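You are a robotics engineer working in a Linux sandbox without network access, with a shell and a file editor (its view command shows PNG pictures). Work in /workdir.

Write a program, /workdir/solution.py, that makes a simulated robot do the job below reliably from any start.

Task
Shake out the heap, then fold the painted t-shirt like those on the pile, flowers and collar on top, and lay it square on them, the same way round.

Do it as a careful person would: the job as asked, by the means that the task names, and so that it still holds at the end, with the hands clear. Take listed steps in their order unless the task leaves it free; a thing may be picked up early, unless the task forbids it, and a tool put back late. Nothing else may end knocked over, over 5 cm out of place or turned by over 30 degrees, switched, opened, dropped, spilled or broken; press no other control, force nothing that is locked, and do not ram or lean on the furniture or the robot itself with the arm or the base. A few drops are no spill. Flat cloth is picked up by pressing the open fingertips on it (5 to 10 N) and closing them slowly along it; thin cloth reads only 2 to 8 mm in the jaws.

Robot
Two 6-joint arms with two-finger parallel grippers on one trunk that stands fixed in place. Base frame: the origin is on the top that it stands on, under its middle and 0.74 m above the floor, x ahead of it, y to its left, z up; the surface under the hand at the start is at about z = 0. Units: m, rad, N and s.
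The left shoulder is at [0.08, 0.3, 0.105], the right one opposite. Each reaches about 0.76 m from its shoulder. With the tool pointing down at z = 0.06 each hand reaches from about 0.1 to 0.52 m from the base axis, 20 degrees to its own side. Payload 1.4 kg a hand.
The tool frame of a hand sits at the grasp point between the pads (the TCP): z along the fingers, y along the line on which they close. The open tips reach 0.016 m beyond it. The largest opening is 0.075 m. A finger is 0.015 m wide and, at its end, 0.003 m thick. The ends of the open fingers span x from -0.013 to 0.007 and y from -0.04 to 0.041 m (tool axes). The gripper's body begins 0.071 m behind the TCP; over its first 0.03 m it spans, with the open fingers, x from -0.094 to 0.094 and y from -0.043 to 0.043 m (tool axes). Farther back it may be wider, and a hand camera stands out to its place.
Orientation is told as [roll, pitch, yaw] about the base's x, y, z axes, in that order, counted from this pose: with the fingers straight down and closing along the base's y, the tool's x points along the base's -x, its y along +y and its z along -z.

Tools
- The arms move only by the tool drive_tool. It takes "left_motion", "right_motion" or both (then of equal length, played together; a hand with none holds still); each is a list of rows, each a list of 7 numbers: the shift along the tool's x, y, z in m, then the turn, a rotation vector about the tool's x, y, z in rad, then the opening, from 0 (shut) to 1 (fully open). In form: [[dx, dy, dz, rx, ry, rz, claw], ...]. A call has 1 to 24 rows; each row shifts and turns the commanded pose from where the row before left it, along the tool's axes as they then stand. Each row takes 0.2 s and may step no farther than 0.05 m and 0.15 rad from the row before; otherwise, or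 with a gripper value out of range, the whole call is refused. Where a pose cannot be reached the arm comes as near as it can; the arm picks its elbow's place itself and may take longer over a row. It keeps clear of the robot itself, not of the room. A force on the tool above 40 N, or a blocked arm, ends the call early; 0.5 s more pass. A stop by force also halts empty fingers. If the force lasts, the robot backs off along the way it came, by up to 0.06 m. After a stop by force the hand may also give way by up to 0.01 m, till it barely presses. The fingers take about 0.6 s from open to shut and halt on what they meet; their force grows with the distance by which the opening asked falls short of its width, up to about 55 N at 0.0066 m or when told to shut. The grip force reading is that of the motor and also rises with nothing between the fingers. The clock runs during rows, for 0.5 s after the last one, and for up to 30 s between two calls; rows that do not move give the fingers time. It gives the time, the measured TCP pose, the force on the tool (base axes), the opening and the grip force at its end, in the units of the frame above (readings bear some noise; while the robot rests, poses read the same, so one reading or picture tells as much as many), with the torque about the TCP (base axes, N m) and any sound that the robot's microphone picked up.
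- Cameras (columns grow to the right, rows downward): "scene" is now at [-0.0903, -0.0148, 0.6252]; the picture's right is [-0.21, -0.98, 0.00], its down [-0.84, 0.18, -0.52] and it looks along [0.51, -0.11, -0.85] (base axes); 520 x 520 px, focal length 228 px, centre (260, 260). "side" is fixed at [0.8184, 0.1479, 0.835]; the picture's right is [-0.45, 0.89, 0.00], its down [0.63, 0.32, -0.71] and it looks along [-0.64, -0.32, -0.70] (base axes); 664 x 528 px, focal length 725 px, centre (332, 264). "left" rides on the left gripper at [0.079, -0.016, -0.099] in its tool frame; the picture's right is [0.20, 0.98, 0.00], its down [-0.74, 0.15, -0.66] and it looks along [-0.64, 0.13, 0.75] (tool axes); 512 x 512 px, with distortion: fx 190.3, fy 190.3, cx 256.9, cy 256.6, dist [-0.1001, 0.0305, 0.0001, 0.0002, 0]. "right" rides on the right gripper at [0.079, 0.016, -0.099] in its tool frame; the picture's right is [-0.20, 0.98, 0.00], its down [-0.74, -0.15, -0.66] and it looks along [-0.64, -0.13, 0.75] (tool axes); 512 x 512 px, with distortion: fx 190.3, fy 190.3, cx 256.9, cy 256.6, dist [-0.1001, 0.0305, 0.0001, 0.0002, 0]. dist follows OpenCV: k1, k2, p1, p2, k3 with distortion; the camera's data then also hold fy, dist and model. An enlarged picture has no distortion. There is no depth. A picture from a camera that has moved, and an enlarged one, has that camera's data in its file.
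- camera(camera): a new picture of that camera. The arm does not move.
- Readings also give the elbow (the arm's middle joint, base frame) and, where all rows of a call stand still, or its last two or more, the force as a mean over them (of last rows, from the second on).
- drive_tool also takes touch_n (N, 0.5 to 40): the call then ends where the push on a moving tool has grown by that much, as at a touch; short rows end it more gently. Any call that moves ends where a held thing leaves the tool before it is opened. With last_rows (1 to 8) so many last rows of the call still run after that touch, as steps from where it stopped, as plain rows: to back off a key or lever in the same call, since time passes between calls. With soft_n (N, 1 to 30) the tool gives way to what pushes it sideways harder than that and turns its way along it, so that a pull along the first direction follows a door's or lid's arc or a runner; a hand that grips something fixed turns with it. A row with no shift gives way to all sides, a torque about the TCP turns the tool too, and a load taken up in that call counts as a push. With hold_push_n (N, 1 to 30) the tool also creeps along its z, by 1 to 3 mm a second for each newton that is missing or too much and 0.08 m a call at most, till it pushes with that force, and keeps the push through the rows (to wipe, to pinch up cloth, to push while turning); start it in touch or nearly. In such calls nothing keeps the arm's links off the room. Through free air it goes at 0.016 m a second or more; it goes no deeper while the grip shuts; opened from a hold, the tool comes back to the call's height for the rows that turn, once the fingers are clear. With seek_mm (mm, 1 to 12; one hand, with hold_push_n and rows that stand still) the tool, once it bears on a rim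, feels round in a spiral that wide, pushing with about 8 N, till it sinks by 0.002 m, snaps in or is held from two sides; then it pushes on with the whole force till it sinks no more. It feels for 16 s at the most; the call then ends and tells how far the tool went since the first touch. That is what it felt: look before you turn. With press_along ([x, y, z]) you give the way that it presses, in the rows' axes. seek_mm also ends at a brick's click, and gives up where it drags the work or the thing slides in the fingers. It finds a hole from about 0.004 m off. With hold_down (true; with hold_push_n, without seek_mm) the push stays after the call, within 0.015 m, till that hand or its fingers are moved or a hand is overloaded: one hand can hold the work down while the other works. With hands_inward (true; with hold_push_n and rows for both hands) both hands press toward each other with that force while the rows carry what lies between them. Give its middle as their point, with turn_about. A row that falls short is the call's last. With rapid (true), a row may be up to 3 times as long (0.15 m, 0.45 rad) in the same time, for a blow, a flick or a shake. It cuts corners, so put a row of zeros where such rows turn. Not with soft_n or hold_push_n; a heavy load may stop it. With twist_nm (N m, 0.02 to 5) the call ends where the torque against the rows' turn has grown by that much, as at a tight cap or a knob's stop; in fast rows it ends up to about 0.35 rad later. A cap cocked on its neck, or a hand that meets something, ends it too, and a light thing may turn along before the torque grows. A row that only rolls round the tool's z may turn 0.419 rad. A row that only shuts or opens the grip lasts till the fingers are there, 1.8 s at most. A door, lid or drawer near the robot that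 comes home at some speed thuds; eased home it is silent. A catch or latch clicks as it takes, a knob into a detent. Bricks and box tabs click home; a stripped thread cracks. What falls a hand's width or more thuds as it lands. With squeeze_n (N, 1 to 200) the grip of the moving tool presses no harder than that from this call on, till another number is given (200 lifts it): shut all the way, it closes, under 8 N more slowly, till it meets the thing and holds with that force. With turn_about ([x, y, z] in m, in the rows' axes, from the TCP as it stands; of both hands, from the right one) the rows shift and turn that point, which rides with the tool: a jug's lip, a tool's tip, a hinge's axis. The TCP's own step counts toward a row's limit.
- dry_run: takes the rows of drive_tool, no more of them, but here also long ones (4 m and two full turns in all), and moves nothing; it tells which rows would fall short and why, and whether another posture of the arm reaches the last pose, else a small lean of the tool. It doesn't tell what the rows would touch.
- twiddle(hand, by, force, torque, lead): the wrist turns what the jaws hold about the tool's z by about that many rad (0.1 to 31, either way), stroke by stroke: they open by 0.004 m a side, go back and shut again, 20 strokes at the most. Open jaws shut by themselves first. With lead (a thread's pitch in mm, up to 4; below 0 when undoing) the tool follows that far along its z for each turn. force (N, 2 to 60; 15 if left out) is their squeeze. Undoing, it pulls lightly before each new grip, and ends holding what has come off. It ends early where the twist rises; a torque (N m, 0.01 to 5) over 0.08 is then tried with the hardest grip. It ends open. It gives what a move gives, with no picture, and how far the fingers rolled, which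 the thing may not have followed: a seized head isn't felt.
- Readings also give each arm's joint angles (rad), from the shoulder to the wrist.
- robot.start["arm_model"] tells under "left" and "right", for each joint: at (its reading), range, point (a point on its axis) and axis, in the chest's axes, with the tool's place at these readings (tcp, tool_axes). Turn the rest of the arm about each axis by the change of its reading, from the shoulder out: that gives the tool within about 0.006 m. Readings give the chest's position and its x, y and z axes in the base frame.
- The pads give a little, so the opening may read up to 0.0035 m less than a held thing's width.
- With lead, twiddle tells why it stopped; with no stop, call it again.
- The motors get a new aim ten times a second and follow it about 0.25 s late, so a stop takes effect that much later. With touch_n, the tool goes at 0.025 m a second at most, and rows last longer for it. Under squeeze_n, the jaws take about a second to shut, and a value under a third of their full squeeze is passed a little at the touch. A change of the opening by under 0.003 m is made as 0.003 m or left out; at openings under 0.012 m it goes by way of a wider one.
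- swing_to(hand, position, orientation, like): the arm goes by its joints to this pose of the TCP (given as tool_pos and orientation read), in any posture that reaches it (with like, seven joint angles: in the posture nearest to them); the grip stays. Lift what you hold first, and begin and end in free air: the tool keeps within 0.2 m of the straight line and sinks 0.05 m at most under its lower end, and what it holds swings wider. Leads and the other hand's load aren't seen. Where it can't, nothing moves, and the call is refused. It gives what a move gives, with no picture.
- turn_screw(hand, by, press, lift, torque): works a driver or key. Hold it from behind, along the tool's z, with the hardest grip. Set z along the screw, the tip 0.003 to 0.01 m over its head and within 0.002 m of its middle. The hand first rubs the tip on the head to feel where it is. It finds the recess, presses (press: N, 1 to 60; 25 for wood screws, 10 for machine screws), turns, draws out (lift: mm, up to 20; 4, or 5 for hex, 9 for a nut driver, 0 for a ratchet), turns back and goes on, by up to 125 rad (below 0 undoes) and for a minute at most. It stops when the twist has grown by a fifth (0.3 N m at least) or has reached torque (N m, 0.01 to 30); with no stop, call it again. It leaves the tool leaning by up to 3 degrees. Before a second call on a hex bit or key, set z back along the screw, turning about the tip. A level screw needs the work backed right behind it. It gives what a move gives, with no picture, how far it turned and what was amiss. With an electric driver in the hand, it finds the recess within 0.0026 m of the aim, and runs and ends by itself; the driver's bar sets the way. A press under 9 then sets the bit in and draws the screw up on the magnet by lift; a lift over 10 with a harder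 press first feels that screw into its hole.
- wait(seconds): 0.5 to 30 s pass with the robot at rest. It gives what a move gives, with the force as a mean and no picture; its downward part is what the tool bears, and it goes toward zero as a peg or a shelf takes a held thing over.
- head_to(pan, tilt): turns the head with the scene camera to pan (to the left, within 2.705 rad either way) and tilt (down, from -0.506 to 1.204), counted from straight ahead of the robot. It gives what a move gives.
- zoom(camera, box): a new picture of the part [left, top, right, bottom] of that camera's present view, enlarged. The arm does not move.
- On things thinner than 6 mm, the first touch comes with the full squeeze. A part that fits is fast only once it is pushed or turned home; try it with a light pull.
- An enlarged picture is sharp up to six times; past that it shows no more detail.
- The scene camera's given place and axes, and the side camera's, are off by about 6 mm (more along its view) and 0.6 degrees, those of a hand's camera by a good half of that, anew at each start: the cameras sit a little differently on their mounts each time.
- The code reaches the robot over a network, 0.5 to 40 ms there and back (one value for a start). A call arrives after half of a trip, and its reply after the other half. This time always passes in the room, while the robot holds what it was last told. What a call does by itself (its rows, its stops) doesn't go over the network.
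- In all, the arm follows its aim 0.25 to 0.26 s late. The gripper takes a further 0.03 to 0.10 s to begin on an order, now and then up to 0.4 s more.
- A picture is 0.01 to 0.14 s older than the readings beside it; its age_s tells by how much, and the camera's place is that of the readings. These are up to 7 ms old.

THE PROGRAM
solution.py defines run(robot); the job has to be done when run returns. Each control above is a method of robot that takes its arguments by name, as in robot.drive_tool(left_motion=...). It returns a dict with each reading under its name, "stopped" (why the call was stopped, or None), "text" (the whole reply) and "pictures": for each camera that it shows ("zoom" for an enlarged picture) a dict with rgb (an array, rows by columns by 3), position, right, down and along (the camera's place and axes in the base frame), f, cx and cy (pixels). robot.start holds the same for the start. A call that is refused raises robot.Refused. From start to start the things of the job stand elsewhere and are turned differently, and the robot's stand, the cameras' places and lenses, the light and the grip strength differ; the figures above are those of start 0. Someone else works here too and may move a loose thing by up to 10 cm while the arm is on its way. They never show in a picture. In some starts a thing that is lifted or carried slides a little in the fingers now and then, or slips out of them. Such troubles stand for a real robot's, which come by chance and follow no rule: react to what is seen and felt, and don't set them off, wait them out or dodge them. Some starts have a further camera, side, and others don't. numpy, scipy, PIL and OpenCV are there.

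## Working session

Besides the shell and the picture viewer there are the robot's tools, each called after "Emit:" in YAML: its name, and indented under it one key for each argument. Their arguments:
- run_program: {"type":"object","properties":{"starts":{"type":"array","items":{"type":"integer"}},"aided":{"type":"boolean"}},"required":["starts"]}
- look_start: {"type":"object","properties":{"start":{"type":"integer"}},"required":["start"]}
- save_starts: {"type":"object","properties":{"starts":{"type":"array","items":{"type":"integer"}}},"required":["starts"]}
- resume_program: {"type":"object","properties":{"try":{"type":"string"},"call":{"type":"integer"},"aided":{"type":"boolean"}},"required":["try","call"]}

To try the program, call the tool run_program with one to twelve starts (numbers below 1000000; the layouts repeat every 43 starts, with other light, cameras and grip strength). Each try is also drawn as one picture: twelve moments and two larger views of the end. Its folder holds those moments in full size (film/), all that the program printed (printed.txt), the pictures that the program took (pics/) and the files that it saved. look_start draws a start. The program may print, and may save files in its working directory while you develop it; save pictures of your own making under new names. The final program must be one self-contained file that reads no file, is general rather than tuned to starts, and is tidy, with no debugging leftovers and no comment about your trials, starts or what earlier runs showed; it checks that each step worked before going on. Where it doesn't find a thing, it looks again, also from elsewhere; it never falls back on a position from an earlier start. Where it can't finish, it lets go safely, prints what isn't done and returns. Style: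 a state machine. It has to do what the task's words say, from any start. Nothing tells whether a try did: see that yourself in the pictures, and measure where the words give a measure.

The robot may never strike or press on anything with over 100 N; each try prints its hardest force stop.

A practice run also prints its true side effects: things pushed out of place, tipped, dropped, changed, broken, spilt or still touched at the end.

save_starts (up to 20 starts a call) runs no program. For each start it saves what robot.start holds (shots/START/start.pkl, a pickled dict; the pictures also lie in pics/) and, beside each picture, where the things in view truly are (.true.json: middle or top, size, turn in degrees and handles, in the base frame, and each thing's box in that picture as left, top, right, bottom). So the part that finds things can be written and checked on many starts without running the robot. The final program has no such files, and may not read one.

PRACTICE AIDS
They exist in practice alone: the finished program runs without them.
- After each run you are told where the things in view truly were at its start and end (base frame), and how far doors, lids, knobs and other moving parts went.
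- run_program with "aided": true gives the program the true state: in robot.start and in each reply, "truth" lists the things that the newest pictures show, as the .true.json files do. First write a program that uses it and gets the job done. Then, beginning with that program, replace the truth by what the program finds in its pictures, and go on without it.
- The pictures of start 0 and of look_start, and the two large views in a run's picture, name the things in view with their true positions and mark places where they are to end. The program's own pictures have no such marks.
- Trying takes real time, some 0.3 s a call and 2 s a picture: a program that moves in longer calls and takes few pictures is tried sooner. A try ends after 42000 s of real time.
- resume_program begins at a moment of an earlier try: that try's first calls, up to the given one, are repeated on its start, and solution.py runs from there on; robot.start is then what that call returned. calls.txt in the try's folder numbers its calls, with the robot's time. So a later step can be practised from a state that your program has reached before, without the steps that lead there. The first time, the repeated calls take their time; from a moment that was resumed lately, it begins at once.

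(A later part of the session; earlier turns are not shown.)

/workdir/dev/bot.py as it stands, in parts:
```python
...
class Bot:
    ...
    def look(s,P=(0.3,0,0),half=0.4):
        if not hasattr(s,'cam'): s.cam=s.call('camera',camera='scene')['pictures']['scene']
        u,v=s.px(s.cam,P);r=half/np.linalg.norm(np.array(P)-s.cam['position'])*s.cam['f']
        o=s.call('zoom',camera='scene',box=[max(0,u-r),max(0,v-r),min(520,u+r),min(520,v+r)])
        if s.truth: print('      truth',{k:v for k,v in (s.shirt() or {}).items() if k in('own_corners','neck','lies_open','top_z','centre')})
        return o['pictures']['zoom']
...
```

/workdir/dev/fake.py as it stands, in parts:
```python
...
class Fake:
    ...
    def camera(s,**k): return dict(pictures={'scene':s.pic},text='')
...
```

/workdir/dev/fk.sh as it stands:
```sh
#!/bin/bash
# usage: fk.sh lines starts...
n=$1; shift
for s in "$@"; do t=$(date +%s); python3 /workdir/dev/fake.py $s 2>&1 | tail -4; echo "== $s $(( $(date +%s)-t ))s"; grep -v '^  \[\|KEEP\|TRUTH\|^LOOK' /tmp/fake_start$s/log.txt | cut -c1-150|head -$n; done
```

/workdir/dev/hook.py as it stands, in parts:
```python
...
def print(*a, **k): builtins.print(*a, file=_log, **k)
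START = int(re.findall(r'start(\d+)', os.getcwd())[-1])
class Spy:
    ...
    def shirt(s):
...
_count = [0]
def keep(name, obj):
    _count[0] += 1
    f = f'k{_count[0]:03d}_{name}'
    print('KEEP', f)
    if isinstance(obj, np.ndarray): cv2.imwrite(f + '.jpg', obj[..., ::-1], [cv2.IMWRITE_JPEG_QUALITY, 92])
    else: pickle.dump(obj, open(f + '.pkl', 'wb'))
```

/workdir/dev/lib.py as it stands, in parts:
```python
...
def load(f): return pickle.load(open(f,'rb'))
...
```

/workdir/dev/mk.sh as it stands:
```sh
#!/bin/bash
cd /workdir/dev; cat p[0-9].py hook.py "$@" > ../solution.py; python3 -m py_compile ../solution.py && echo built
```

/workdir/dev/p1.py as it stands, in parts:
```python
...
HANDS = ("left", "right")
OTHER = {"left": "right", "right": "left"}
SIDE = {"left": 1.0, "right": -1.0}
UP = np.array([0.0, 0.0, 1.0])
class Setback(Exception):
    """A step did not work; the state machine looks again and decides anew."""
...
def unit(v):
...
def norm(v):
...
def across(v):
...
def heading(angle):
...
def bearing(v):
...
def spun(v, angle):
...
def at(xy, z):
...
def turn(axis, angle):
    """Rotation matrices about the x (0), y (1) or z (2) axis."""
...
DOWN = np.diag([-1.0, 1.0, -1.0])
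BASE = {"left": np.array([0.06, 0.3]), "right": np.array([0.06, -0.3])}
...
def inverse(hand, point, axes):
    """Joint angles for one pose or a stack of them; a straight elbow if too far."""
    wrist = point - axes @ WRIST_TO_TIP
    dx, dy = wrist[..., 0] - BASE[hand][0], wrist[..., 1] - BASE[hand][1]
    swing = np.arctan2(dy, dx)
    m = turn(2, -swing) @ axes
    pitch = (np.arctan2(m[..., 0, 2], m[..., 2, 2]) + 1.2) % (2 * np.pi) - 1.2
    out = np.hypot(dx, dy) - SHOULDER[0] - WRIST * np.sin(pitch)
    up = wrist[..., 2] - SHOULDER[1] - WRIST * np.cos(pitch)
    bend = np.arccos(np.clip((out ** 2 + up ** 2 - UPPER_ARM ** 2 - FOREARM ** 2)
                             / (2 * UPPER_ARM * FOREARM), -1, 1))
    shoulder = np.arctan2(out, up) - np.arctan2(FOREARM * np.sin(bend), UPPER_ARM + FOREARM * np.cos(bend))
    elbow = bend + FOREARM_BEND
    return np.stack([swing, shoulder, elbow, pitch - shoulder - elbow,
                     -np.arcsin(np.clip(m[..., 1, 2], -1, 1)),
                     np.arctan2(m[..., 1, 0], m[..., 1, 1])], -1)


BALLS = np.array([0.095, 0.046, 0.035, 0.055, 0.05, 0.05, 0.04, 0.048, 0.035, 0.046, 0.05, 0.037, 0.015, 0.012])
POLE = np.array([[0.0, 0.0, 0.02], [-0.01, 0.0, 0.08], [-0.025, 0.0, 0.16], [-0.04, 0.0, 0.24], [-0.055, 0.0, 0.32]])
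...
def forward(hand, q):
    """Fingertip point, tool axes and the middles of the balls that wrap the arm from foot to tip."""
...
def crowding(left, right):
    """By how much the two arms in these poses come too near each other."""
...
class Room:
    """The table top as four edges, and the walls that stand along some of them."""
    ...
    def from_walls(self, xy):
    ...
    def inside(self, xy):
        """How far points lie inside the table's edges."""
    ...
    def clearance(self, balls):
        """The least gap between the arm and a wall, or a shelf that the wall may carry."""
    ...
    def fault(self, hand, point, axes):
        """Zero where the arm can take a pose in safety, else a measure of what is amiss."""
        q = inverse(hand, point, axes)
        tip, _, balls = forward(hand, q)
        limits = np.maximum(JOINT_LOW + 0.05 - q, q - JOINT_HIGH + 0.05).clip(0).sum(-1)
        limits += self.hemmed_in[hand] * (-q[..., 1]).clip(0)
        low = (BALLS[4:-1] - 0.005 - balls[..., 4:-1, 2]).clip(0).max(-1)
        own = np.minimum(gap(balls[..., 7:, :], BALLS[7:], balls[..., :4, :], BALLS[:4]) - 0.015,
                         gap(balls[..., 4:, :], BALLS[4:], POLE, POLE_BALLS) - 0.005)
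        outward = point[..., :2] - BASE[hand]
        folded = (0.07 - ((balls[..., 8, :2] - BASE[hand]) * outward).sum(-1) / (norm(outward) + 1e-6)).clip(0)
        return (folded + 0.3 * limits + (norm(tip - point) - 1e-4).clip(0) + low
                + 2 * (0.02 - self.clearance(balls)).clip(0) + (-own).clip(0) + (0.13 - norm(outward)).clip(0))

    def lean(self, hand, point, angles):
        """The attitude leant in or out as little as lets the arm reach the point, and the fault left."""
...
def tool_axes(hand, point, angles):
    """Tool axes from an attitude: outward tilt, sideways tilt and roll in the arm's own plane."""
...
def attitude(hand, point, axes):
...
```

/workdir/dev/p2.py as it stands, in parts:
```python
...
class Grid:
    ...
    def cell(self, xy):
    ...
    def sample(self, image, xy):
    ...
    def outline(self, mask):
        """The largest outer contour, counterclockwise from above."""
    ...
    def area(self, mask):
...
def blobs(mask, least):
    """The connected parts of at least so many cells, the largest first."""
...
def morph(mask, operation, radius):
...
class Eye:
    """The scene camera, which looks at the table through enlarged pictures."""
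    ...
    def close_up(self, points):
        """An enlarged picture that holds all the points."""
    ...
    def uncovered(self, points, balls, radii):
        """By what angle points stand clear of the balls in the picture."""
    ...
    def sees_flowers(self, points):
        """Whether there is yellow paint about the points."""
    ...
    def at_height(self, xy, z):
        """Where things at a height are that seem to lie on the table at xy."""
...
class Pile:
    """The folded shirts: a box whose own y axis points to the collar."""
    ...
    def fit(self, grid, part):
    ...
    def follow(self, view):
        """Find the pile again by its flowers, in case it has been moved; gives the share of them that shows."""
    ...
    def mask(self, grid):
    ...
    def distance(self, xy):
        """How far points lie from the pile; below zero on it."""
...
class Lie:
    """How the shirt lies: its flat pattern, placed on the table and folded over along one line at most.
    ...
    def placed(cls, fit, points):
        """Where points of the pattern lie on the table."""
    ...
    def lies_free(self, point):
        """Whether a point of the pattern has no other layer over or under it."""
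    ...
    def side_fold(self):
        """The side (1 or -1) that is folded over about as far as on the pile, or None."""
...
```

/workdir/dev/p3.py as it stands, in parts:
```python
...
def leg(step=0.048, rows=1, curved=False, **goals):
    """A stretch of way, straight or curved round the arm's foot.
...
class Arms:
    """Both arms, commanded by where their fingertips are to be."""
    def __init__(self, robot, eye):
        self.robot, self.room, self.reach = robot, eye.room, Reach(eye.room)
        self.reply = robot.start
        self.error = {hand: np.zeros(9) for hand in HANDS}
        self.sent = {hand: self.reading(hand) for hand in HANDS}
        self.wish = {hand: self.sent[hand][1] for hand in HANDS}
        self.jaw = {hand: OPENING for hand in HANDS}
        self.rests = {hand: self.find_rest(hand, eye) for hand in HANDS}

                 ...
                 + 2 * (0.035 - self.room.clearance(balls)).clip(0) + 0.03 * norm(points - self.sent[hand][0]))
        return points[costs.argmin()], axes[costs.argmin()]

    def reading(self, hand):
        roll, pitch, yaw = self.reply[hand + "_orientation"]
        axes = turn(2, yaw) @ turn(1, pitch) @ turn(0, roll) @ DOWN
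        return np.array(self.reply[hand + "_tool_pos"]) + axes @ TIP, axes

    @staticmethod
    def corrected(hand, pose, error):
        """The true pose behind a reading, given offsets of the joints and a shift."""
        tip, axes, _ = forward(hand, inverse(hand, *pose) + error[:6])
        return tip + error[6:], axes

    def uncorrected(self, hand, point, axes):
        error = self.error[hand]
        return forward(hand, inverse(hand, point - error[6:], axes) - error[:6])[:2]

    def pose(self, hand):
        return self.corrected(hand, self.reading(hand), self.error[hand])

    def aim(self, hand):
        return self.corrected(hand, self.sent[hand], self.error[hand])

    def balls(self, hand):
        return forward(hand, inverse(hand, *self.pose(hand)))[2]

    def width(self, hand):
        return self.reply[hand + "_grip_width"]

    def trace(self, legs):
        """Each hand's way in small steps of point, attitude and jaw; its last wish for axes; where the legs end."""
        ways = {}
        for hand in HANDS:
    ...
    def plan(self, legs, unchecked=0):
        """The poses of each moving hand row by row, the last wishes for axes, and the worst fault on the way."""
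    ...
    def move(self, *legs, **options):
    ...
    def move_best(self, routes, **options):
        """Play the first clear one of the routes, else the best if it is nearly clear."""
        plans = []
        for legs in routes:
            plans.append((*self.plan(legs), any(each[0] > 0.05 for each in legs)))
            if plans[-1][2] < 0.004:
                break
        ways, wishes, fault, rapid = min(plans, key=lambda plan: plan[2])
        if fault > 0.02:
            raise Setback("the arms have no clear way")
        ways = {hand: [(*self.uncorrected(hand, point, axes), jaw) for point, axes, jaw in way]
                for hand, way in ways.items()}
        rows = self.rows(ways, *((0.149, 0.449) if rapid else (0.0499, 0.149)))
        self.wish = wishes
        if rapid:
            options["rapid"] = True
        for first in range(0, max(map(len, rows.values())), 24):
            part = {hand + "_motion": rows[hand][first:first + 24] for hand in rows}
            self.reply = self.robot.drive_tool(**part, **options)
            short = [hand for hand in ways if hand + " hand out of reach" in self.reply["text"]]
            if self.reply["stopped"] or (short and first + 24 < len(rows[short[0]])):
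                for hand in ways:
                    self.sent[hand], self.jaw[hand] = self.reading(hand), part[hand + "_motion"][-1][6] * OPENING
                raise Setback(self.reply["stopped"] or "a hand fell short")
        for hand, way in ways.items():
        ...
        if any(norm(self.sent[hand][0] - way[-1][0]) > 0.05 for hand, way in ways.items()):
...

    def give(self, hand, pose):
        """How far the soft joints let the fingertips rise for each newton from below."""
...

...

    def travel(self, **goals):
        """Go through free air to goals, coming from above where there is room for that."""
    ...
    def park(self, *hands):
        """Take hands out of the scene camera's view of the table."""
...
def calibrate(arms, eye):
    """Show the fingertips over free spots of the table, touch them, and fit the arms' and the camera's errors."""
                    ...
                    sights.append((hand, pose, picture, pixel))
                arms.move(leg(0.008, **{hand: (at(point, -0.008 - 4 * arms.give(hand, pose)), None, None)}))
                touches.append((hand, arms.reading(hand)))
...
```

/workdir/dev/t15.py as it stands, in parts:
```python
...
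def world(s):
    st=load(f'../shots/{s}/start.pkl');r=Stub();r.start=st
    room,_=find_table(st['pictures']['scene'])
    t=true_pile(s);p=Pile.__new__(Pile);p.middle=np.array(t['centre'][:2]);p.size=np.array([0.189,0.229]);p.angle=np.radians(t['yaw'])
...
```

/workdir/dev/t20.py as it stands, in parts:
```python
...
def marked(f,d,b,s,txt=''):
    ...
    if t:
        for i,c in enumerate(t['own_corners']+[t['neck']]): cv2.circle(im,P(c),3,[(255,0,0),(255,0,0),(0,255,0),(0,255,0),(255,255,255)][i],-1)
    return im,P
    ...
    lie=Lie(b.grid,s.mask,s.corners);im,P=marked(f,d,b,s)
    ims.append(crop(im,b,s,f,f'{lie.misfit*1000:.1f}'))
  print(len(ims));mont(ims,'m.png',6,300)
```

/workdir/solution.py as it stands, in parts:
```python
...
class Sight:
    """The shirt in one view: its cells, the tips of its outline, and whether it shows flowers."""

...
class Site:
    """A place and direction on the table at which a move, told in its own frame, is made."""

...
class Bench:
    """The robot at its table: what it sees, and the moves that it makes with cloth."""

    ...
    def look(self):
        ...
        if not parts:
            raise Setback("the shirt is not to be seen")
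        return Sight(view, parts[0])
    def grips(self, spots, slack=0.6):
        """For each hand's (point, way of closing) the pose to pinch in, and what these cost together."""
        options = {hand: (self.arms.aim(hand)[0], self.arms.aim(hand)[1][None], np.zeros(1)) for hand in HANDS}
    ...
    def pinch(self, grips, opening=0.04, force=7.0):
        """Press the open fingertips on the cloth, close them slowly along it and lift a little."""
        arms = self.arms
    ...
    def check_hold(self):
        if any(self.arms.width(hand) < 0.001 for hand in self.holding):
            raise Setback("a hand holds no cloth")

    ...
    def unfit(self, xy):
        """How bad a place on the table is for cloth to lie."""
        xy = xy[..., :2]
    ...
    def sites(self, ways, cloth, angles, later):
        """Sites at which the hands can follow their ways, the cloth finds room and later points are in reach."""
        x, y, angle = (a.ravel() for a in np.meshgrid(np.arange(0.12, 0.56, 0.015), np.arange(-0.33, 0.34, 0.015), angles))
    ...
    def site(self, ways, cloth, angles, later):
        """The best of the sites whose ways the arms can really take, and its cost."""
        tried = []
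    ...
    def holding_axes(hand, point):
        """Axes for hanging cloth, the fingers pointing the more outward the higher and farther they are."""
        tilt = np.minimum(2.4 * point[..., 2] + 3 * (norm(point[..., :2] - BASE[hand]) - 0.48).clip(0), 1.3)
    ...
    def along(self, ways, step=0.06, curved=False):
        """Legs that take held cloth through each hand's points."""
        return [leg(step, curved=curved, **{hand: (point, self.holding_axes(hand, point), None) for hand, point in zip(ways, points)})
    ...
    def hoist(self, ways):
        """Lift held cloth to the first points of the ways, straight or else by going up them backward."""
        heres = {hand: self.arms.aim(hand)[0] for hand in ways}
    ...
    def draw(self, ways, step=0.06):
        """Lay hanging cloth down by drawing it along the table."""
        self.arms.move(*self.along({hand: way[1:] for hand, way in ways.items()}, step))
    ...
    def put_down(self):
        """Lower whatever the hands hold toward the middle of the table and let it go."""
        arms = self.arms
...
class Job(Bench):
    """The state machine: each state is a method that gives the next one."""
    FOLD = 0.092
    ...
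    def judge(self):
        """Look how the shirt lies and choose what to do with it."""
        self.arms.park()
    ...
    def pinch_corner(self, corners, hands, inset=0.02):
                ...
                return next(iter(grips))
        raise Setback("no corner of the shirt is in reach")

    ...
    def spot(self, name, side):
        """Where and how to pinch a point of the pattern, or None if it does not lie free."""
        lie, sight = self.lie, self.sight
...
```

```bash
cd /workdir/dev && python3 - <<'E'
s=open('p1.py').read()
s=s.replace("BALLS = np.array([0.095, 0.046, 0.035, 0.055,","BALLS = np.array([0.095, 0.046, 0.035, 0.065,")
s=s.replace("balls[..., :4, :], BALLS[:4]) - 0.015,","balls[..., :4, :], BALLS[:4]) - 0.02,")
s=s.replace("low = (BALLS[4:-1] - 0.005 - balls[..., 4:-1, 2]).clip(0).max(-1)","low = (BALLS[4:-1] - 0.005 + np.minimum(point[..., 2:], 0) - balls[..., 4:-1, 2]).clip(0).max(-1)")
open('p1.py','w').write(s)

s=open('p3.py').read()
a=s.index("        self.rests = {hand: self.find_rest"); b=s.index("    def reading(self, hand):")
s=s[:a]+'''        self.rests = {}

    def find_rest(self, hand, eye, cloth):
        """A pose in which the arm hides the least of the table, and none of these points, from the scene camera."""
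        swing, radius, z = np.mgrid[-1.3:0.65:0.1, 0.22:0.58:0.04, 0.1:0.17:0.06].reshape(3, -1)
        points = at(BASE[hand] + radius[:, None] * heading(-SIDE[hand] * swing), z)
        axes = tool_axes(hand, points, np.outer(2 * z + 3 * (radius - 0.38).clip(0), [1, 0, 0]))
        balls = forward(hand, inverse(hand, points, axes))[2]
        table = at(np.mgrid[0.1:0.72:0.04, -0.4:0.45:0.04].reshape(2, -1).T, 0)
        table = table[self.room.inside(table) > 0]
        hidden = [(eye.uncovered(table, each, BALLS) < 0.02).mean() + 2 * (eye.uncovered(cloth, each, BALLS) < 0.04).mean() for each in balls]
        costs = (hidden + 10 * self.room.fault(hand, points, axes) + 2 * (0.035 - self.room.clearance(balls)).clip(0)
                 + 0.03 * norm(points - self.sent[hand][0]))
        self.rests[hand] = points[costs.argmin()], axes[costs.argmin()]

'''+s[b:]
s=s.replace("if fault > 0.02:","if fault > 0.014:")
a=s.index("    def give(self"); b=s.index("    def travel(self")
s=s[:a]+'''    @staticmethod
    def sink(hand, pose, force):
        """How far below the table the fingertips must be sent for the soft joints to press with a force."""
        q = inverse(hand, *pose)[..., None, :]
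        levers = (forward(hand, q + 0.01 * np.eye(6))[0][..., 2] - forward(hand, q)[0][..., 2]) / 0.01
        return 0.004 + force * levers ** 2 @ (1 / np.array([80.0, 80.0, 80.0, 10.0, 10.0, 10.0]))

    def pinch_options(self, hand, point, closing, slack):
        """Axes with both fingertips level and closing near a direction, and their costs."""
        swerve, flip, tilt = (a.ravel() for a in np.meshgrid(
            np.radians(np.arange(-90, 90, 10)), [0, np.pi], np.radians(np.arange(-54, 55, 6))))
        axes = turn(2, bearing(closing) - np.pi / 2 + swerve + flip) @ turn(1, tilt) @ DOWN
        pressed = point - self.sink(hand, (point, axes), 8.0)[:, None] * UP
        faults = self.room.fault(hand, pressed, axes) + self.room.fault(hand, point + 0.04 * UP, axes)
        roll = attitude(hand, point, axes)[:, 2]
        return axes, 1000 * faults + 0.1 * (swerve / slack) ** 2 + 2 * tilt ** 2 + 0.1 * roll ** 2 + 100 * (np.abs(roll) > 1.85)

'''+s[b:]
s=s.replace("at(point, -0.008 - 4 * arms.give(hand, pose))","at(point, -0.004 - arms.sink(hand, pose, 4.0))")
open('p3.py','w').write(s)
E
cat > p4.py <<'E'


# ---------------------------------------------------------- handling cloth

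class Sight:
    """The shirt in one view: its cells, the tips of its outline, and whether it shows flowers."""

    def __init__(self, view, mask):
        self.view, self.grid, self.mask = view, view.grid, mask
        self.middle = self.grid.xy[mask].mean(0)
        self.flowers = self.grid.xy[mask & view.yellow]
        self.rim = self.grid.outline(mask)
        disc = np.mgrid[-1:1.01:0.2, -1:1.01:0.2].reshape(2, -1).T
        disc = disc[norm(disc) < 1.01] * 0.04
        covered = self.grid.sample(mask, self.rim[:, None] + disc)
        share = ndimage.uniform_filter1d(covered.mean(1), 5, mode="wrap")
        peaks = np.flatnonzero((share == ndimage.minimum_filter1d(share, 25, mode="wrap")) & (share < 0.43))
        self.corners = []
        for i in peaks[np.argsort(share[peaks])]:
            if all(norm(self.rim[i] - corner[0]) > 0.015 for corner in self.corners):
                self.corners.append((self.rim[i], unit(covered[i] @ disc), share[i]))


class Site:
    """A place and direction on the table at which a move, told in its own frame, is made."""

    def __init__(self, origin, angle):
        self.origin, self.angle = origin, np.asarray(angle)

    def __call__(self, points):
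        points = np.asarray(points, float)
        if self.angle.ndim:
            points = points[..., None, :]
        return at(self.origin + spun(points[..., :2], self.angle), points[..., 2])

    def ways(self, ways):
        return {hand: self(way) for hand, way in ways.items()}


class Bench:
    """The robot at its table: what it sees, and the moves that it makes with cloth."""

    def __init__(self, robot):
        self.eye = Eye(robot)
        self.room, self.grid = self.eye.room, self.eye.GRID
        self.arms = Arms(robot, self.eye)
        self.reach = self.arms.reach
        self.pile = None
        self.holding = set()

    def look(self):
        view = self.eye.view()
        self.pile.follow(view)
        table = self.room.inside(self.grid.xy) > -0.15
        parts = blobs(morph(view.cloth & table & ~self.pile.mask(self.grid), cv2.MORPH_OPEN, 2), 1500)
        if not parts:
            raise Setback("the shirt is not to be seen")
        return Sight(view, parts[0])

    def grips(self, spots, slack=0.6, like=None):
        """For each hand's (point, way of closing) the pose to pinch in, and what these cost together."""
        options = {hand: (self.arms.aim(hand)[0], self.arms.aim(hand)[1][None], np.zeros(1)) for hand in HANDS}
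        for hand, (point, closing) in spots.items():
            axes, costs = self.arms.pinch_options(hand, point, closing, slack)
            costs += 100 * (self.room.inside(point) < 0.02) + 100 * (self.pile.distance(point) < 0.025)
            if like:
                costs += 100 * (axes[..., 1] @ like[hand][1][:, 1] < 0)
            best = np.argsort(costs)[:70]
            options[hand] = point, axes[best], costs[best]
        left, right = options["left"], options["right"]
        costs = left[2][:, None] + right[2] + 800 * crowding((left[0], left[1][:, None]), (right[0], right[1][None]))
        best = dict(zip(HANDS, np.unravel_index(costs.argmin(), costs.shape)))
        return {hand: (options[hand][0], options[hand][1][best[hand]]) for hand in spots}, costs.min()

    def grips_for_two(self, spots, slack=0.6):
        return min((self.grips(dict(zip(HANDS, order)), slack) for order in (spots, spots[::-1])), key=lambda each: each[1])

    def pinch(self, grips, opening=0.04, force=7.0, above=0.045):
        """Press the open fingertips on the cloth, close them slowly along it and lift a little."""
        arms = self.arms

        def each(height):
            return {hand: (point + lag[hand] + height * UP, None, None) for hand, (point, _) in grips.items()}

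        def pressed(share, jaw=None):
            return {hand: (point + lag[hand] - share * arms.sink(hand, (point, axes), force) * UP, None, jaw)
                    for hand, (point, axes) in grips.items()}

        arms.travel(**{hand: (point + above * UP, axes, opening) for hand, (point, axes) in grips.items()})
        lag = {hand: at(point - arms.pose(hand)[0], 0) for hand, (point, _) in grips.items()}
        self.holding |= set(grips)
        arms.move(leg(0.02, **each(0.006)), leg(rows=3, **pressed(0.9)))
        try:
            arms.move(leg(rows=7, **pressed(1.15, 0.0)), leg(rows=2, **pressed(1.0)))
        except Setback:
            arms.move(leg(rows=3, **pressed(1.0, 0.0)))
        arms.move(leg(0.02, **each(0.025)))
        self.check_hold()

    def check_hold(self):
        if any(self.arms.width(hand) < 0.001 for hand in self.holding):
            raise Setback("a hand holds no cloth")

    def release(self, *hands, rise=0.06):
        arms = self.arms
        opening = leg(rows=3, **{hand: (arms.aim(hand)[0] + 0.003 * UP, None, 0.04) for hand in hands})
        arms.move_best([opening, leg(0.03, **{hand: (arms.aim(hand)[0] + share * rise * UP, None, None) for hand in hands})]
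                       for share in (1, 0.5, 0))
        self.holding -= set(hands)

    def unfit(self, xy):
        """How bad a place on the table is for cloth to lie."""
        xy = xy[..., :2]
        feet = np.minimum(np.minimum(norm(xy - BASE["left"]), norm(xy - BASE["right"])), norm(xy)) - 0.06
        walls = self.room.from_walls(xy)
        room = np.array([self.pile.distance(xy) - 0.01, feet, self.room.inside(xy), walls - 0.03, xy[..., 0] - 0.04])
        return (30 * (-room).clip(0) + 2 * (0.04 - room).clip(0, 0.04)).sum(0)

    def sites(self, ways, cloth, angles, later):
        """Sites at which the hands can follow their ways, the cloth finds room and later points are in reach."""
        x, y, angle = (a.ravel() for a in np.meshgrid(np.arange(0.12, 0.56, 0.015), np.arange(-0.33, 0.34, 0.015), angles))
        origin, costs = np.c_[x, y], 0.5 * np.hypot(x - 0.3, y)

        def reaching(site, points):
            return sum(np.min([self.reach.cost(hand, site(each)) for hand in HANDS if key != OTHER[hand]], 0).max(0)
                       for key, each in points.items())

        def crowded(site):
            points = {hand: site(ways[hand]) if hand in ways else self.arms.aim(hand)[0] for hand in HANDS}
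            return 50 * crowding(*[(point, self.holding_axes(hand, point)) for hand, point in points.items()]).max(0)

        for term, keep in ((lambda site: reaching(site, {hand: way[[0, -1]] for hand, way in ways.items()}), 12000),
                           (lambda site: reaching(site, ways) + reaching(site, later) + self.unfit(site(cloth)).sum(0), 500),
                           (crowded, 500)):
            costs = costs + term(Site(origin, angle))
            best = np.argsort(costs)[:keep]
            origin, angle, costs = origin[best], angle[best], costs[best]
        penalties = np.zeros(len(costs))
        for _ in range(10):
            best = (costs + penalties).argmin()
            yield Site(origin[best], angle[best]), costs[best]
            penalties += 0.5 * (norm(origin - origin[best]) + 0.2 * np.abs(angle - angle[best]) < 0.035)

    def site(self, ways, cloth, angles, later, trouble=lambda site: 0):
        """The best of the sites whose ways the arms can really take, and its cost."""
        tried = []
        for site, cost in self.sites(ways, np.array(cloth), np.radians(angles), later):
            extra = 200 * self.arms.plan(self.along(site.ways(ways)), 1)[2] + trouble(site)
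            tried.append((site, cost + extra))
            if extra < 0.3:
                break
        return min(tried, key=lambda each: each[1])

    @staticmethod
    def holding_axes(hand, point):
        """Axes for hanging cloth, the fingers pointing the more outward the higher and farther they are."""
        tilt = np.minimum(2.4 * point[..., 2] + 3 * (norm(point[..., :2] - BASE[hand]) - 0.48).clip(0), 1.3)
        return tool_axes(hand, point, tilt[..., None] * [1, 0, 0])

    def along(self, ways, step=0.06):
        """Legs that take held cloth through each hand's points."""
        return [leg(step, **{hand: (point, self.holding_axes(hand, point), None) for hand, point in zip(ways, points)})
                for points in zip(*ways.values())]

    def hoist(self, ways):
        """Lift held cloth to the first points of the ways, straight or else by going up them backward."""
        heres = {hand: self.arms.aim(hand)[0] for hand in ways}
        last = len(next(iter(ways.values()))) - 1
        routes = []
        for join in dict.fromkeys((last // 2, 1, 0, last)):
            for rise in (0.12, 0.04):
                first = {hand: (at(here + 0.15 * (ways[hand][join] - here), here[2] + rise), None, None) for hand, here in heres.items()}
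                routes.append([leg(0.07, **first), *self.along({hand: way[join::-1] for hand, way in ways.items()}, 0.07)])
        self.arms.move_best(routes)
        self.check_hold()

    def shake(self, ways, times=2):
        """Jerk the hanging cloth to and fro at the first points of the ways."""
        rest = leg(**{hand: (None, None, None) for hand in ways})
        jerks = [{hand: [way[0] + size * unit((way[1] - way[0]) * [1, 1, drop]), way[0]] for hand, way in ways.items()}
                 for size, drop in ((0.1, 0.2), (0.07, 0.5), (0.05, 1.0))]
        self.arms.move_best([*self.along(jerk, 0.14), rest] * times for jerk in jerks)
        self.check_hold()

    def draw(self, ways, step=0.06):
        """Lay hanging cloth down by drawing it along the table."""
        self.arms.move(*self.along({hand: way[1:] for hand, way in ways.items()}, step))
        self.check_hold()

    def stretch(self):
        """Draw the hands apart, low over the table, till the cloth between them is taut; gives its length."""
        def ways(span):
            return {hand: np.array([[0.0, SIDE[hand] * span / 2, z] for z in (0.15, 0.12)]) for hand in HANDS}

        def apart():
            return norm(self.arms.pose("left")[0] - self.arms.pose("right")[0])

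        site, _ = self.site(ways(0.5), [(x, y, 0) for x in (-0.08, 0.08) for y in (-0.2, 0, 0.2)], np.arange(-60, 61, 10), {})
        span = float(np.clip(apart() + 0.04, 0.3, 0.5))
        self.hoist(site.ways(ways(span)))
        while span - apart() < 0.018 and span < 0.5:
            span = min(span + 0.06, 0.5)
            self.draw({hand: way[::-1] for hand, way in site.ways(ways(span)).items()})
        return span - 2 * max(span - apart() - 0.012, 0)

    def fold(self, grips, ends, arch):
        """Pinch, carry the pinched points over in an arch to their end poses, and let go."""
        legs = []
        for angle in np.radians([40, 70, 100, 130, 155, 180]):
            share, goals = (1 - np.cos(angle)) / 2, {}
            for hand, (start, _) in grips.items():
                end = ends[hand][0]
                point = start + share * (end - start) + (0.02 + arch * np.sin(angle) * norm(end - start) / 2) * UP
                angles = (1 - share) * attitude(hand, *grips[hand]) + share * attitude(hand, *ends[hand])
                goals[hand] = point, tool_axes(hand, point, angles), None
            legs.append(leg(0.04, **goals))
        self.pinch(grips)
        self.arms.move(*legs)
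        self.check_hold()
        self.release(*grips)

    def put_down(self):
        """Lower whatever the hands hold toward the middle of the table and let it go."""
        arms = self.arms
        heres = {hand: arms.aim(hand)[0] for hand in self.holding}
        try:
            if any(here[2] > 0.12 and arms.width(hand) > 0.001 for hand, here in heres.items()):
                spots = {hand: np.array([0.28, 0.12 * SIDE[hand] * (len(heres) - 1), 0.1]) for hand in heres}
                arms.move_best([self.along({hand: [at(here + share * (spots[hand] - here), 0.1), spots[hand]]
                                            for hand, here in heres.items()}) for share in (0.9, 0.5, 0.0)])
        finally:
            if heres:
                self.release(*heres, rise=0.04)
E
cat > p5.py <<'E'


# ----------------------------------------------------------------- the job

class Job(Bench):
    """The state machine: each state is a method that gives the next one."""
    FOLD = 0.092
    HALF = 0.222

    def __init__(self, robot):
        super().__init__(robot)
        self.folded_once = False
        self.rehangs = 0
        self.failed = []
        self.tried = []

    def survey(self):
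        """Take the arms out of the way, find the errors of arms and camera, and find the pile."""
        cloth = np.zeros(self.grid.shape, bool)
        for _ in range(3):
            cloth |= self.eye.view().cloth & (self.room.inside(self.grid.xy) > 0)
            for hand in HANDS:
                self.arms.find_rest(hand, self.eye, at(self.grid.xy[morph(cloth, cv2.MORPH_DILATE, 12)][::150], 0.02))
            self.arms.park()
        calibrate(self.arms, self.eye)
        self.pile = Pile(self.eye, self.eye.view())
        for hand in HANDS:
            self.arms.find_rest(hand, self.eye, at(self.grid.xy[self.pile.distance(self.grid.xy) < 0.02][::100], 0.05))
        return self.judge

    def recover(self):
        self.put_down()
        return self.judge if self.pile else self.survey

    def judge(self):
        """Look how the shirt lies and choose what to do with it."""
        self.arms.park()
        self.sight = sight = self.look()
        self.lie = lie = Lie(self.grid, sight.mask, sight.corners)
        choices = ((self.fold_side, self.folded_once and lie.misfit < 0.0045 and lie.side_fold() is not None),
                   (self.spread, lie.misfit < 0.0075),
                   (self.rehang, self.grid.area(sight.mask) > 0.045 and self.rehangs < 4))
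        return next((state for state, fits in choices if fits and self.failed.count(state) < 2), self.shake_out)

    def laid(self, folded_once=False):
        self.release(*HANDS)
        self.folded_once, self.failed = folded_once, []
        return self.judge

    # Shaking out: the lowest point of hanging cloth is one of its corners.

    def pinch_corner(self, corners, hand, inset=0.02):
        """Pinch the first of the corners that the hand can take."""
        for point, inward, _ in corners:
            grips, cost = self.grips({hand: (at(point + inset * inward, 0), across(inward))})
            if cost < 4:
                self.tried.append(point)
                return self.pinch(grips)
        raise Setback("no corner of the shirt is in reach")

    def plan_trail(self, hand):
        """A way for one hand to lay the hanging shirt's tail where the other can pinch it; its site and cost."""
        way = np.linspace([0.08, 0.0, 0.53], [-0.37, 0.0, 0.2], 4)
        tail = np.array([[0.0, 0.0, 0.0], [-0.1, 0.07, 0.0], [-0.1, -0.07, 0.0], [-0.2, 0.06, 0.0], [-0.2, -0.06, 0.0], [-0.28, 0.0, 0.0]])
        site, cost = self.site({hand: way}, tail, np.arange(-50, 51, 10) - 90 * SIDE[hand], {OTHER[hand]: tail[:3]})
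        return {hand: site(way)}, site, cost

    def shake_out(self):
        """Hang the shirt from one hand, shake it, lay its tail on the table and pinch that with the other."""
        sight = self.sight
        self.folded_once, self.rehangs = False, 0

        def rank(corner):
            return 2 * corner[2] - norm(corner[0] - sight.middle) + sum(norm(corner[0] - old) < 0.03 for old in self.tried[-4:])

        plans = {hand: self.plan_trail(hand) for hand in HANDS}
        corners = [(self.eye.at_height(point, 0.015), inward, share) for point, inward, share in sorted(sight.corners, key=rank)]
        hand = min(HANDS, key=lambda hand: plans[hand][2] + self.room.hemmed_in[hand])
        ways, site, _ = plans[hand]
        self.pinch_corner(corners + [(sight.middle, heading(0.0), 1.0)], hand, 0.025)
        self.hoist(ways)
        self.shake(ways, 3)
        self.draw(ways, 0.07)
        corners = [corner for corner in self.look().corners if norm(corner[0] - site.origin) < 0.3]
        self.pinch_corner(sorted(corners, key=lambda corner: 0.1 * corner[2] - corner[0] @ heading(site.angle))[:2], OTHER[hand])
        return self.lay_across

    def rehang(self):
        """Take the corner that hung lowest, which is a true one, and a sharp one next to it."""
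        self.folded_once, self.rehangs = False, self.rehangs + 1
        corners = self.sight.corners[:7]
        pairs = [(one, other) for one in corners for other in corners if one is not other]
        if not pairs:
            return self.shake_out
        ends = max(pairs, key=lambda pair: norm(pair[0][0] - pair[1][0]))
        aside = across(unit(ends[1][0] - ends[0][0]))

        def rank(pair):
            (apex, _, sharp), (point, _, also_sharp) = pair
            return sharp + also_sharp + 2 * abs(norm(apex - point) - 0.34) - 2 * abs((apex - ends[0][0]) @ aside)

        for pair in sorted(pairs, key=rank)[:8]:
            grips, cost = self.grips_for_two([(at(point + 0.018 * inward, 0), across(inward)) for point, inward, _ in pair])
            if cost < 5 and norm(pair[0][0] - pair[1][0]) > 0.18:
                self.pinch(grips)
                return self.lay_across
        return self.shake_out

    def lay_across(self):
        """Hang the shirt taut between both hands, shake it and lay it down."""
        span = self.stretch()
        height = np.interp(span, [0.35, 0.47], [0.47, 0.35])
        ways = {hand: np.linspace([height - 0.02, SIDE[hand] * span / 2, height], [0.0, SIDE[hand] * span / 2, 0.05], 4) for hand in HANDS}
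        edge = ((0.02, 0.08), (0.02, span / 2), (0.14, 0.19), (height - 0.08, 0.16), (height - 0.08, 0.05))
        cloth = np.array([(x, side * y, 0) for side in (1, -1) for x, y in edge])
        later = {hand: np.array([[0.0, SIDE[hand] * span / 2, 0], [height - 0.12, SIDE[hand] * 0.12, 0]]) for hand in HANDS}
        ways = self.site(ways, cloth, np.arange(-80, 81, 8), later)[0].ways(ways)
        self.hoist(ways)
        self.shake(ways)
        self.draw(ways)
        return self.laid()

    # Spreading and folding

    def spot(self, name, side):
        """Where and how to pinch a point of the pattern, or None if it does not lie free."""
        lie, sight = self.lie, self.sight
        own = np.array(lie.SPOTS[name]) * [side, 1]
        if not lie.lies_free(own):
            return None
        point, inner = lie.placed(lie.fit, np.array([own, own + 0.01 * np.array(lie.INWARD[name]) * [side, 1]]))
        if name == "shoulder":
            inward = unit(inner - point)
            return at(sight.rim[norm(sight.rim - point).argmin()] + 0.016 * inward, 0), across(inward)
        tip, inward, _ = min(sight.corners, key=lambda corner: norm(corner[0] - point))
        return (at(tip + 0.02 * inward, 0), across(inward)) if norm(tip - point) < 0.05 else None

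    def spread(self):
        """Hang the shirt by one side and lay it down; if it comes to lie on its face, fold that side over too."""
        lie, options = self.lie, []
        for side in (1, -1):
            spots = self.spot("hem", side), self.spot("shoulder", side)
            if any(spot is None for spot in spots):
                continue
            inward = np.diff(lie.placed(lie.fit, np.array([[0.16 * side, -0.27], [0.15 * side, -0.27]])), axis=0)[0]
            for hem_hand in HANDS:
                grips, cost = self.grips({hem_hand: spots[0], OTHER[hem_hand]: spots[1]})
                flips = across(inward) @ (grips["left"][0] - grips["right"][0])[:2] < 0
                if cost < 6:
                    options.append((0.3 * cost - 1.5 * flips + (hem_hand == "left"), hem_hand, grips, flips))
        if not options:
            return self.rehang
        _, hem_hand, grips, flips = min(options, key=lambda option: option[0])
        ways, overs = self.plan_spread(hem_hand)
        self.folded_once = False
        self.pinch(grips)
        self.hoist(ways)
        self.shake(ways)
        chest = np.mgrid[-0.08:0.08:0.008, -0.08:0.08:0.008].reshape(2, -1).T
        hem, top = ways[hem_hand][0], ways[OTHER[hem_hand]][0]
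        on_its_face = self.eye.sees_flowers(top + (chest[:, :1] + 0.11) * unit(hem - top) + (chest[:, 1:] - 0.15) * UP)
        self.draw(ways)
        if flips and on_its_face:
            self.draw(overs, 0.035)
        return self.laid(flips and on_its_face)

    def plan_spread(self, hem_hand):
        """The hands' ways down and then back over the fold, at a site that also suits the later folds."""
        top = -SIDE[hem_hand]
        path = np.array([(0.29, 0.45), (0.15, 0.315), (0.01, 0.175), (-0.125, 0.035), (-0.085, 0.05), (-0.045, 0.02)])
        ways = {hem_hand: at(np.c_[path[:, 0], np.full(6, -0.2 * top)], path[:, 1]),
                OTHER[hem_hand]: at(np.c_[path[:, 0] + 0.005, np.full(6, 0.172 * top)], path[:, 1])}
        cloth = np.array([(-0.12, 0.2), (-0.12, 0), (-0.12, -0.215), (0.03, -0.215), (0.16, -0.215), (0.16, -0.14), (0.16, -0.07),
                          (0.16, 0.0), (0.22, 0.03), (0.27, 0.115), (0.15, 0.18), (0.03, 0.215)]) * [1, top]
        later = {hem_hand: np.array([[0.146, -0.2 * top, 0]]), OTHER[hem_hand]: np.array([[0.23, 0.11 * top, 0]])}

        def trouble(site):
            costs = [self.grips_for_two([(site([x, y, 0]), heading(site.angle + np.pi / 2)) for x in (-0.062, 0.062)], 0.4)[1]
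                     for y in (-0.2 * top, 0.17 * top)]
            return 0.3 * sum(max(cost - 2.5, 0) for cost in costs)

        ways = self.site(ways, at(cloth, 0), np.arange(-60, 91, 5), later, trouble)[0].ways(ways)
        return {hand: way[:4] for hand, way in ways.items()}, {hand: way[3:] for hand, way in ways.items()}

    def fold_side(self):
        """Fold the second side over."""
        lie = self.lie
        side = -lie.side_fold()
        spots = [self.spot(name, side) for name in ("hem", "cuff")]
        if any(spot is None for spot in spots):
            return self.spread
        grips, cost = self.grips_for_two(spots)
        outward = spun(np.array([side, 0.0]), lie.fit[2])
        line = lie.fit[:2] @ outward + self.FOLD
        ends, more = self.grips({hand: (point + at(2 * (line - point[:2] @ outward) * outward, 0), axes[:2, 1])
                                 for hand, (point, axes) in grips.items()}, like=grips)
        if max(cost, more) > 8:
            return self.spread
        self.collar = spun(np.array([0.0, 1.0]), lie.fit[2])
        self.folded_once = False
        self.fold(grips, ends, 0.7)
        return self.fold_half

    def box(self, sight, height):
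        """The folded shirt's frame, whose y points to the collar, and its half width and half length."""
        rim = self.eye.at_height(sight.rim, height)
        degrees = cv2.minAreaRect(rim.astype(np.float32))[2]
        angle = max(np.radians(degrees + np.arange(4) * 90), key=lambda angle: across(heading(angle)) @ self.collar)
        low, high = np.percentile(spun(rim, -angle), [4, 96], axis=0)
        return Site(spun((low + high) / 2, angle), angle), (high - low) / 2

    def fold_half(self):
        """Fold the hem up to the shoulders."""
        self.arms.park()
        self.sight = self.look()
        strip, (width, length) = self.box(self.sight, 0.008)
        along = across(heading(strip.angle))
        grips, cost = self.grips_for_two([(strip([side * (width - 0.028), 0.012 - length, 0]), along) for side in (1, -1)], 0.4)
        way = 2 * (2 * length - self.HALF - 0.012)
        ends, more = self.grips({hand: (point + at(way * along, 0.012), along) for hand, (point, _) in grips.items()}, 0.4, grips)
        if max(cost, more) > 10:
            raise Setback("the hem is out of reach")
        self.fold(grips, ends, 0.65)
        return self.stack

    def stack(self):
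        """Take the folded shirt by its fold and lay it on the pile, turning it onto its back."""
        self.arms.park()
        self.sight = self.look()
        packet, (_, length) = self.box(self.sight, 0.012)
        pile, half = Site(self.pile.middle, self.pile.angle), self.pile.size[1] / 2
        point = packet([0, 0.008 - length, 0])
        lay = pile(np.linspace([0, half + 0.03, self.pile.HEIGHT + 2 * half + 0.025], [0, 0.012 - half, self.pile.HEIGHT + 0.025], 4))
        spin = turn(2, pile.angle - packet.angle - np.pi)
        options = []
        for hand in HANDS:
            axes, costs = self.arms.pinch_options(hand, point, across(heading(packet.angle)), 0.01)
            for i in np.flatnonzero(costs < 5):
                wishes = [attitude(hand, each, spin @ axes[i]) for each in lay]
                leans = [self.room.lean(hand, each, wish) for each, wish in zip(lay, wishes)]
                options.append((0.3 * costs[i] + sum(weight * norm(lean - wish) + 300 * fault for weight, wish, (lean, fault)
                                                      in zip((1, 1, 1, 2), wishes, leans)), hand, axes[i]))
        _, hand, axes = min(options, key=lambda option: option[0])
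        self.pinch({hand: (point, axes)}, 0.05, above=0.06)
        up = packet([0, 0.6 * length, 2 * length + 0.09])
        self.arms.move(leg(0.04, **{hand: (up, None, None)}), leg(0.04, **{hand: (lay[0] + 0.03 * UP, spin @ axes, None)}))
        self.check_hold()
        self.hanging()
        self.arms.move(*[leg(0.03, **{hand: (each, spin @ axes, None)}) for each in lay])
        self.release(hand)
        return self.inspect

    def hanging(self):
        pass

    def inspect(self):
        self.arms.park()
        return None
E
```

```text
(no output)
```

```bash
cd /workdir/dev && cat > e3.py <<'E'
def _mark(im,g,lie):
    P=lambda c:np.round(g.cell(c)[...,::-1]).astype(np.int32)
    for p in P(lie.placed(lie.fit,lie.RIM)): cv2.circle(im,tuple(p.tolist()),1,(255,255,0),-1)
def _plain(o,skip): return {k:v for k,v in vars(o).items() if k not in skip}
class Dev(Job):
    def __init__(s,robot):
        s.robot=robot;super().__init__(robot);s.state='start'
    @classmethod
    def resumed(cls,robot,run,pkl):
        c=pickle.load(open(f'/workdir/runs/{run}/cal.pkl','rb'));d=pickle.load(open(f'/workdir/runs/{run}/{pkl}.pkl','rb'));pickle.dump(c,open('cal.pkl','wb'))
        def init(e,robot):
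            e.robot=robot;e.error,e.table_blue,e.whole=c['err'],c['tb'],c['whole'];r=c['room'];e.room=Room(r['normals'],r['offsets'],r['walled'])
        Eye.__init__=init
        if 'arms' in d: robot.start=dict(d['arms']['reply'])
        s=cls(robot);robot.n=d['n'];s.arms.error=c['aerr'];s.pile=Pile.__new__(Pile);vars(s.pile).update(d['pile']);s.pile.eye=s.eye
        if 'arms' in d: vars(s.arms).update(d['arms']);vars(s).update(d['job'])
        else:
            for h in HANDS: s.arms.rests[h]=s.arms.pose(h);s.arms.jaw[h]=0.04
        return s
    def look(s):
        g=super().look();t=s.robot.shirt()
        im=g.view.rgb.copy();P=lambda c:tuple(s.grid.cell(c)[::-1].astype(int).tolist())
        for c,d,_ in g.corners: cv2.circle(im,P(c),7,(255,0,255),1)
        cv2.drawContours(im,cv2.findContours(s.pile.mask(s.grid).astype('u1'),0,1)[0],-1,(0,255,0),1)
        txt=''
        if s.state=='judge' and s.grid.area(g.mask)>0.05:
            lie=Lie(s.grid,g.mask,g.corners);_mark(im,s.grid,lie);txt=f'{lie.misfit*1000:.1f}'
        if t:
            for i,c in enumerate(t['own_corners']+[t['neck']]): cv2.circle(im,P(c),3,[(255,0,0),(255,0,0),(0,255,0),(0,255,0),(255,255,255)][i],-1)
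            print('TRUTH',t['own_corners'],t['neck'],t['lies_open'],t['top_z'])
        print('LOOK',s.state,txt,'area',round(s.grid.area(g.mask),3),'pile',s.pile.middle,round(np.degrees(s.pile.angle)))
        im=im[70:440,110:530].copy();cv2.putText(im,f's{START} {txt}',(290,16),0,0.55,(200,0,0),2)
        s.save(im,g.view.picture)
        return g
    def save(s,im,pic):
        keep(s.state,im,dict(pic=pic,truth=s.robot.truth,pile=_plain(s.pile,['eye']),n=s.robot.n,
            arms=dict(_plain(s.arms,['robot','room','reach']),reply={k:v for k,v in s.arms.reply.items() if k!='pictures'}),job={k:v for k,v in vars(s).items() if k in('collar','folded_once','rehangs','holding')}))
    def survey(s):
        out=super().survey();eye,arms=s.eye,s.arms
        pickle.dump(dict(err=eye.error,aerr=arms.error,tb=eye.table_blue,room=vars(eye.room),whole=eye.whole,pile=_plain(s.pile,['eye'])),open('cal.pkl','wb'))
        return out
    def site(s,*a):
        t=time.process_time();o=super().site(*a);print('SITE',list(a[0]),o[0].origin,np.degrees(o[0].angle).round(),round(o[1],2),'cpu',round(time.process_time()-t,2));return o
    def snap(s,name='hang'):
        keep(name,s.robot.camera(camera='scene')['pictures']['scene']['rgb'][:400,60:460])
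    def shake(s,ways,*a):
        super().shake(ways,*a)
        if len(ways)==2 and SNAP: s.snap()
    def stretch(s):
        o=super().stretch();print('SPAN',round(o,3));return o
    def box(s,*a):
        o=super().box(*a);print('BOX',o[0].origin,np.degrees(o[0].angle).round(),2*o[1]);return o
    def hanging(s):
        p=s.arms.pose(next(iter(s.holding)))[0]
        keep('carry',s.eye.close_up([p+[x,y,z] for x in(-.15,.15) for y in(-.15,.15) for z in(0.03,-0.3)])['rgb'])
    def inspect(s):
        s.arms.park();pic=s.eye.view(s.pile.middle,0.22).picture;t=s.robot.shirt()
        if t:
            o=lambda c:np.r_[(np.array(c[:2])-s.pile.middle)@s.pile.axes,c[2]].round(3)
            print('FINAL',t,'\n  own',[o(c) for c in t['own_corners']+[t['neck']]])
        s.save(pic['rgb'],pic)
        return super().inspect()
    def pinch(s,grips,*a,**k):
        print('PINCH',{h:(p[:2],attitude(h,p,R).round(2)) for h,(p,R) in grips.items()});super().pinch(grips,*a,**k)
_plan,_best=Arms.plan,Arms.move_best
_faults=[]
def _logged(s,legs,*a):
    out=_plan(s,legs,*a);_faults.append((round(float(out[2]),3),{h:w[-1][0].round(2) for h,w in out[0].items()}))
    return out
def _moved(s,routes,**k):
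    _faults.clear()
    try: _best(s,routes,**k)
    finally:
        if _faults[-1][0]>0.004: print('  faults',[f for f,_ in _faults],_faults[0][1])
Arms.plan,Arms.move_best=_logged,_moved
SNAP=True
def drive(job,state,steps,until=()):
    import traceback
    for _ in range(steps):
        if state is None or state.__name__ in until: break
        job.state=state.__name__;print('STATE',job.state,'call',job.robot.n,'t',job.robot.clock,'wall',round(time.time()-job.robot.t0))
        try: state=state()
        except Setback as e:
            print('SETBACK',e);job.failed.append(state);state=job.recover if job.failed.count(job.recover)<3 else None
        except Exception:
            print(traceback.format_exc());break
        if time.time()-job.robot.t0>WALL and job.state=='judge': break
E
python3 - <<'E'
s=open('/workdir/dev/hook.py').read()
a=s.index("def keep(")
s=s[:a]+'''def keep(name, im, obj=None):
    _count[0] += 1
    f = f'k{_count[0]:03d}_{name}'
    print('KEEP', f, obj['n'] if obj else '')
    cv2.imwrite(f + '.jpg', im[..., ::-1], [cv2.IMWRITE_JPEG_QUALITY, 92])
    if obj: pickle.dump(obj, open(f + '.pkl', 'wb'))
'''
open('/workdir/dev/hook.py','w').write(s)
E
cat > e5.py <<'E'
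WALL=3000
def run(robot):
    job=Dev(Spy(robot))
    drive(job,job.survey,30)
E
cat > r.py <<'E'
WALL=3000
def run(robot):
    job=Dev.resumed(Spy(robot),'015_start21','k018_judge')
    drive(job,job.judge,8)
E
./mk.sh e3.py e5.py && ./fk.sh 22 2 11; sed -n '117,124p' ../runs/015_start21/calls.txt | cut -c1-120
```

```text
built
== 2 13s
STATE survey call 2 t 0.0 wall 3
STATE judge call 81 t 77.9 wall 6
STATE shake_out call 82 t 77.9 wall 6
SITE ['left'] [0.3 0. ] -80.0 0.0 cpu 0.05
SITE ['right'] [0.195 0.18 ] 140.0 0.17 cpu 0.06
PINCH {'left': (array([0.1  , 0.086]), array([0.19, 0.09, 0.44]))}
PINCH {'right': (array([0.255, 0.051]), array([ 0.  , -0.  , -0.69]))}
STATE lay_across call 94 t 99.0 wall 6
SITE ['left', 'right'] [ 0.3   -0.015] 50.0 0.01 cpu 0.05
SPAN 0.5
SITE ['left', 'right'] [ 0.315 -0.21 ] 64.0 0.48 cpu 0.09
STATE judge call 102 t 110.5 wall 6
STATE shake_out call 104 t 112.6 wall 7
SITE ['left'] [0.3 0. ] -80.0 0.0 cpu 0.05
SITE ['right'] [0.195 0.18 ] 140.0 0.17 cpu 0.06
PINCH {'left': (array([0.252, 0.184]), array([ 0.  , -0.  ,  0.66]))}
PINCH {'right': (array([0.255, 0.051]), array([ 0.  , -0.  , -0.69]))}
STATE lay_across call 116 t 133.3 wall 7
SITE ['left', 'right'] [ 0.3   -0.015] 50.0 0.01 cpu 0.05
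SPAN 0.5
SITE ['left', 'right'] [ 0.315 -0.21 ] 64.0 0.48 cpu 0.09
STATE judge call 124 t 144.8 wall 7
== 11 46s
STATE survey call 2 t 0.0 wall 3
SETBACK the pile is not to be seen
STATE recover call 81 t 80.1 wall 6
STATE survey call 81 t 80.1 wall 6
SETBACK the pile is not to be seen
STATE recover call 159 t 158.5 wall 8
STATE survey call 159 t 158.5 wall 8
SETBACK the pile is not to be seen
STATE recover call 237 t 236.9 wall 11
STATE survey call 237 t 236.9 wall 11
SETBACK the pile is not to be seen
STATE recover call 315 t 315.3 wall 14
STATE survey call 315 t 315.3 wall 14
SETBACK the pile is not to be seen
STATE recover call 393 t 393.7 wall 17
STATE survey call 393 t 393.7 wall 17
SETBACK the pile is not to be seen
STATE recover call 471 t 472.1 wall 20
STATE survey call 471 t 472.1 wall 20
SETBACK the pile is not to be seen
STATE recover call 549 t 550.5 wall 23
STATE survey call 549 t 550.5 wall 23
117 179.7 s drive_tool
118 181.3 s drive_tool
119 182.8 s drive_tool
120 182.8 s zoom
121 185.4 s drive_tool
122 187.0 s drive_tool
123 189.3 s drive_tool
124 190.5 s drive_tool
```

```bash
cd /workdir/dev && ./mk.sh e3.py r.py && cat > lg.sh <<'E'
#!/bin/bash
# usage: lg.sh folder...
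for f in "$@"; do echo "=== $f"; grep -v '^  \[.*[0-9]$\|KEEP' $f/log.txt | cut -c1-${W:-200}; done
E
chmod +x lg.sh
```

```text
built
```

Emit:
resume_program:
  try: "015_start21"
  call: 120
  aided: true

```text
start 21: the program ran to its end; ended at 253 s after 38 calls; force stops 0; side effects: none; picture: runs/017_start21/film.png
truly, at the start (base frame, m): painted t-shirt middle [0.194, 0.111, 0.028], its own corners (two of the hem, then the upper outer ends) [[0.147, 0.065, 0.002], [0.237, 0.048, 0.002], [0.276, 0.061, 0.001], [0.1, 0.112, 0.001]], the middle of its top edge [0.26, 0.188, 0.002], 20% lying open; folded blue t-shirt middle [0.613, 0.212, 0.031], turned -176.0 degrees; folded blue t-shirt middle [0.619, 0.207, 0.01], turned -178.0 degrees
truly, at the end (base frame, m): painted t-shirt middle [0.243, 0.062, 0.016], its own corners (two of the hem, then the upper outer ends) [[0.196, 0.191, 0.002], [0.146, 0.122, 0.025], [0.225, 0.075, 0.005], [0.213, 0.048, 0.038]], the middle of its top edge [0.203, 0.154, 0.002], 25% lying open; folded blue t-shirt middle [0.617, 0.208, 0.031], turned -176.0 degrees; folded blue t-shirt middle [0.623, 0.204, 0.01], turned -179.0 degrees; teal painted ornament middle [0.522, -0.405, 0.59], turned 180.0 degrees; pink painted ornament middle [0.412, -0.405, 0.56], turned -110.0 degrees
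```

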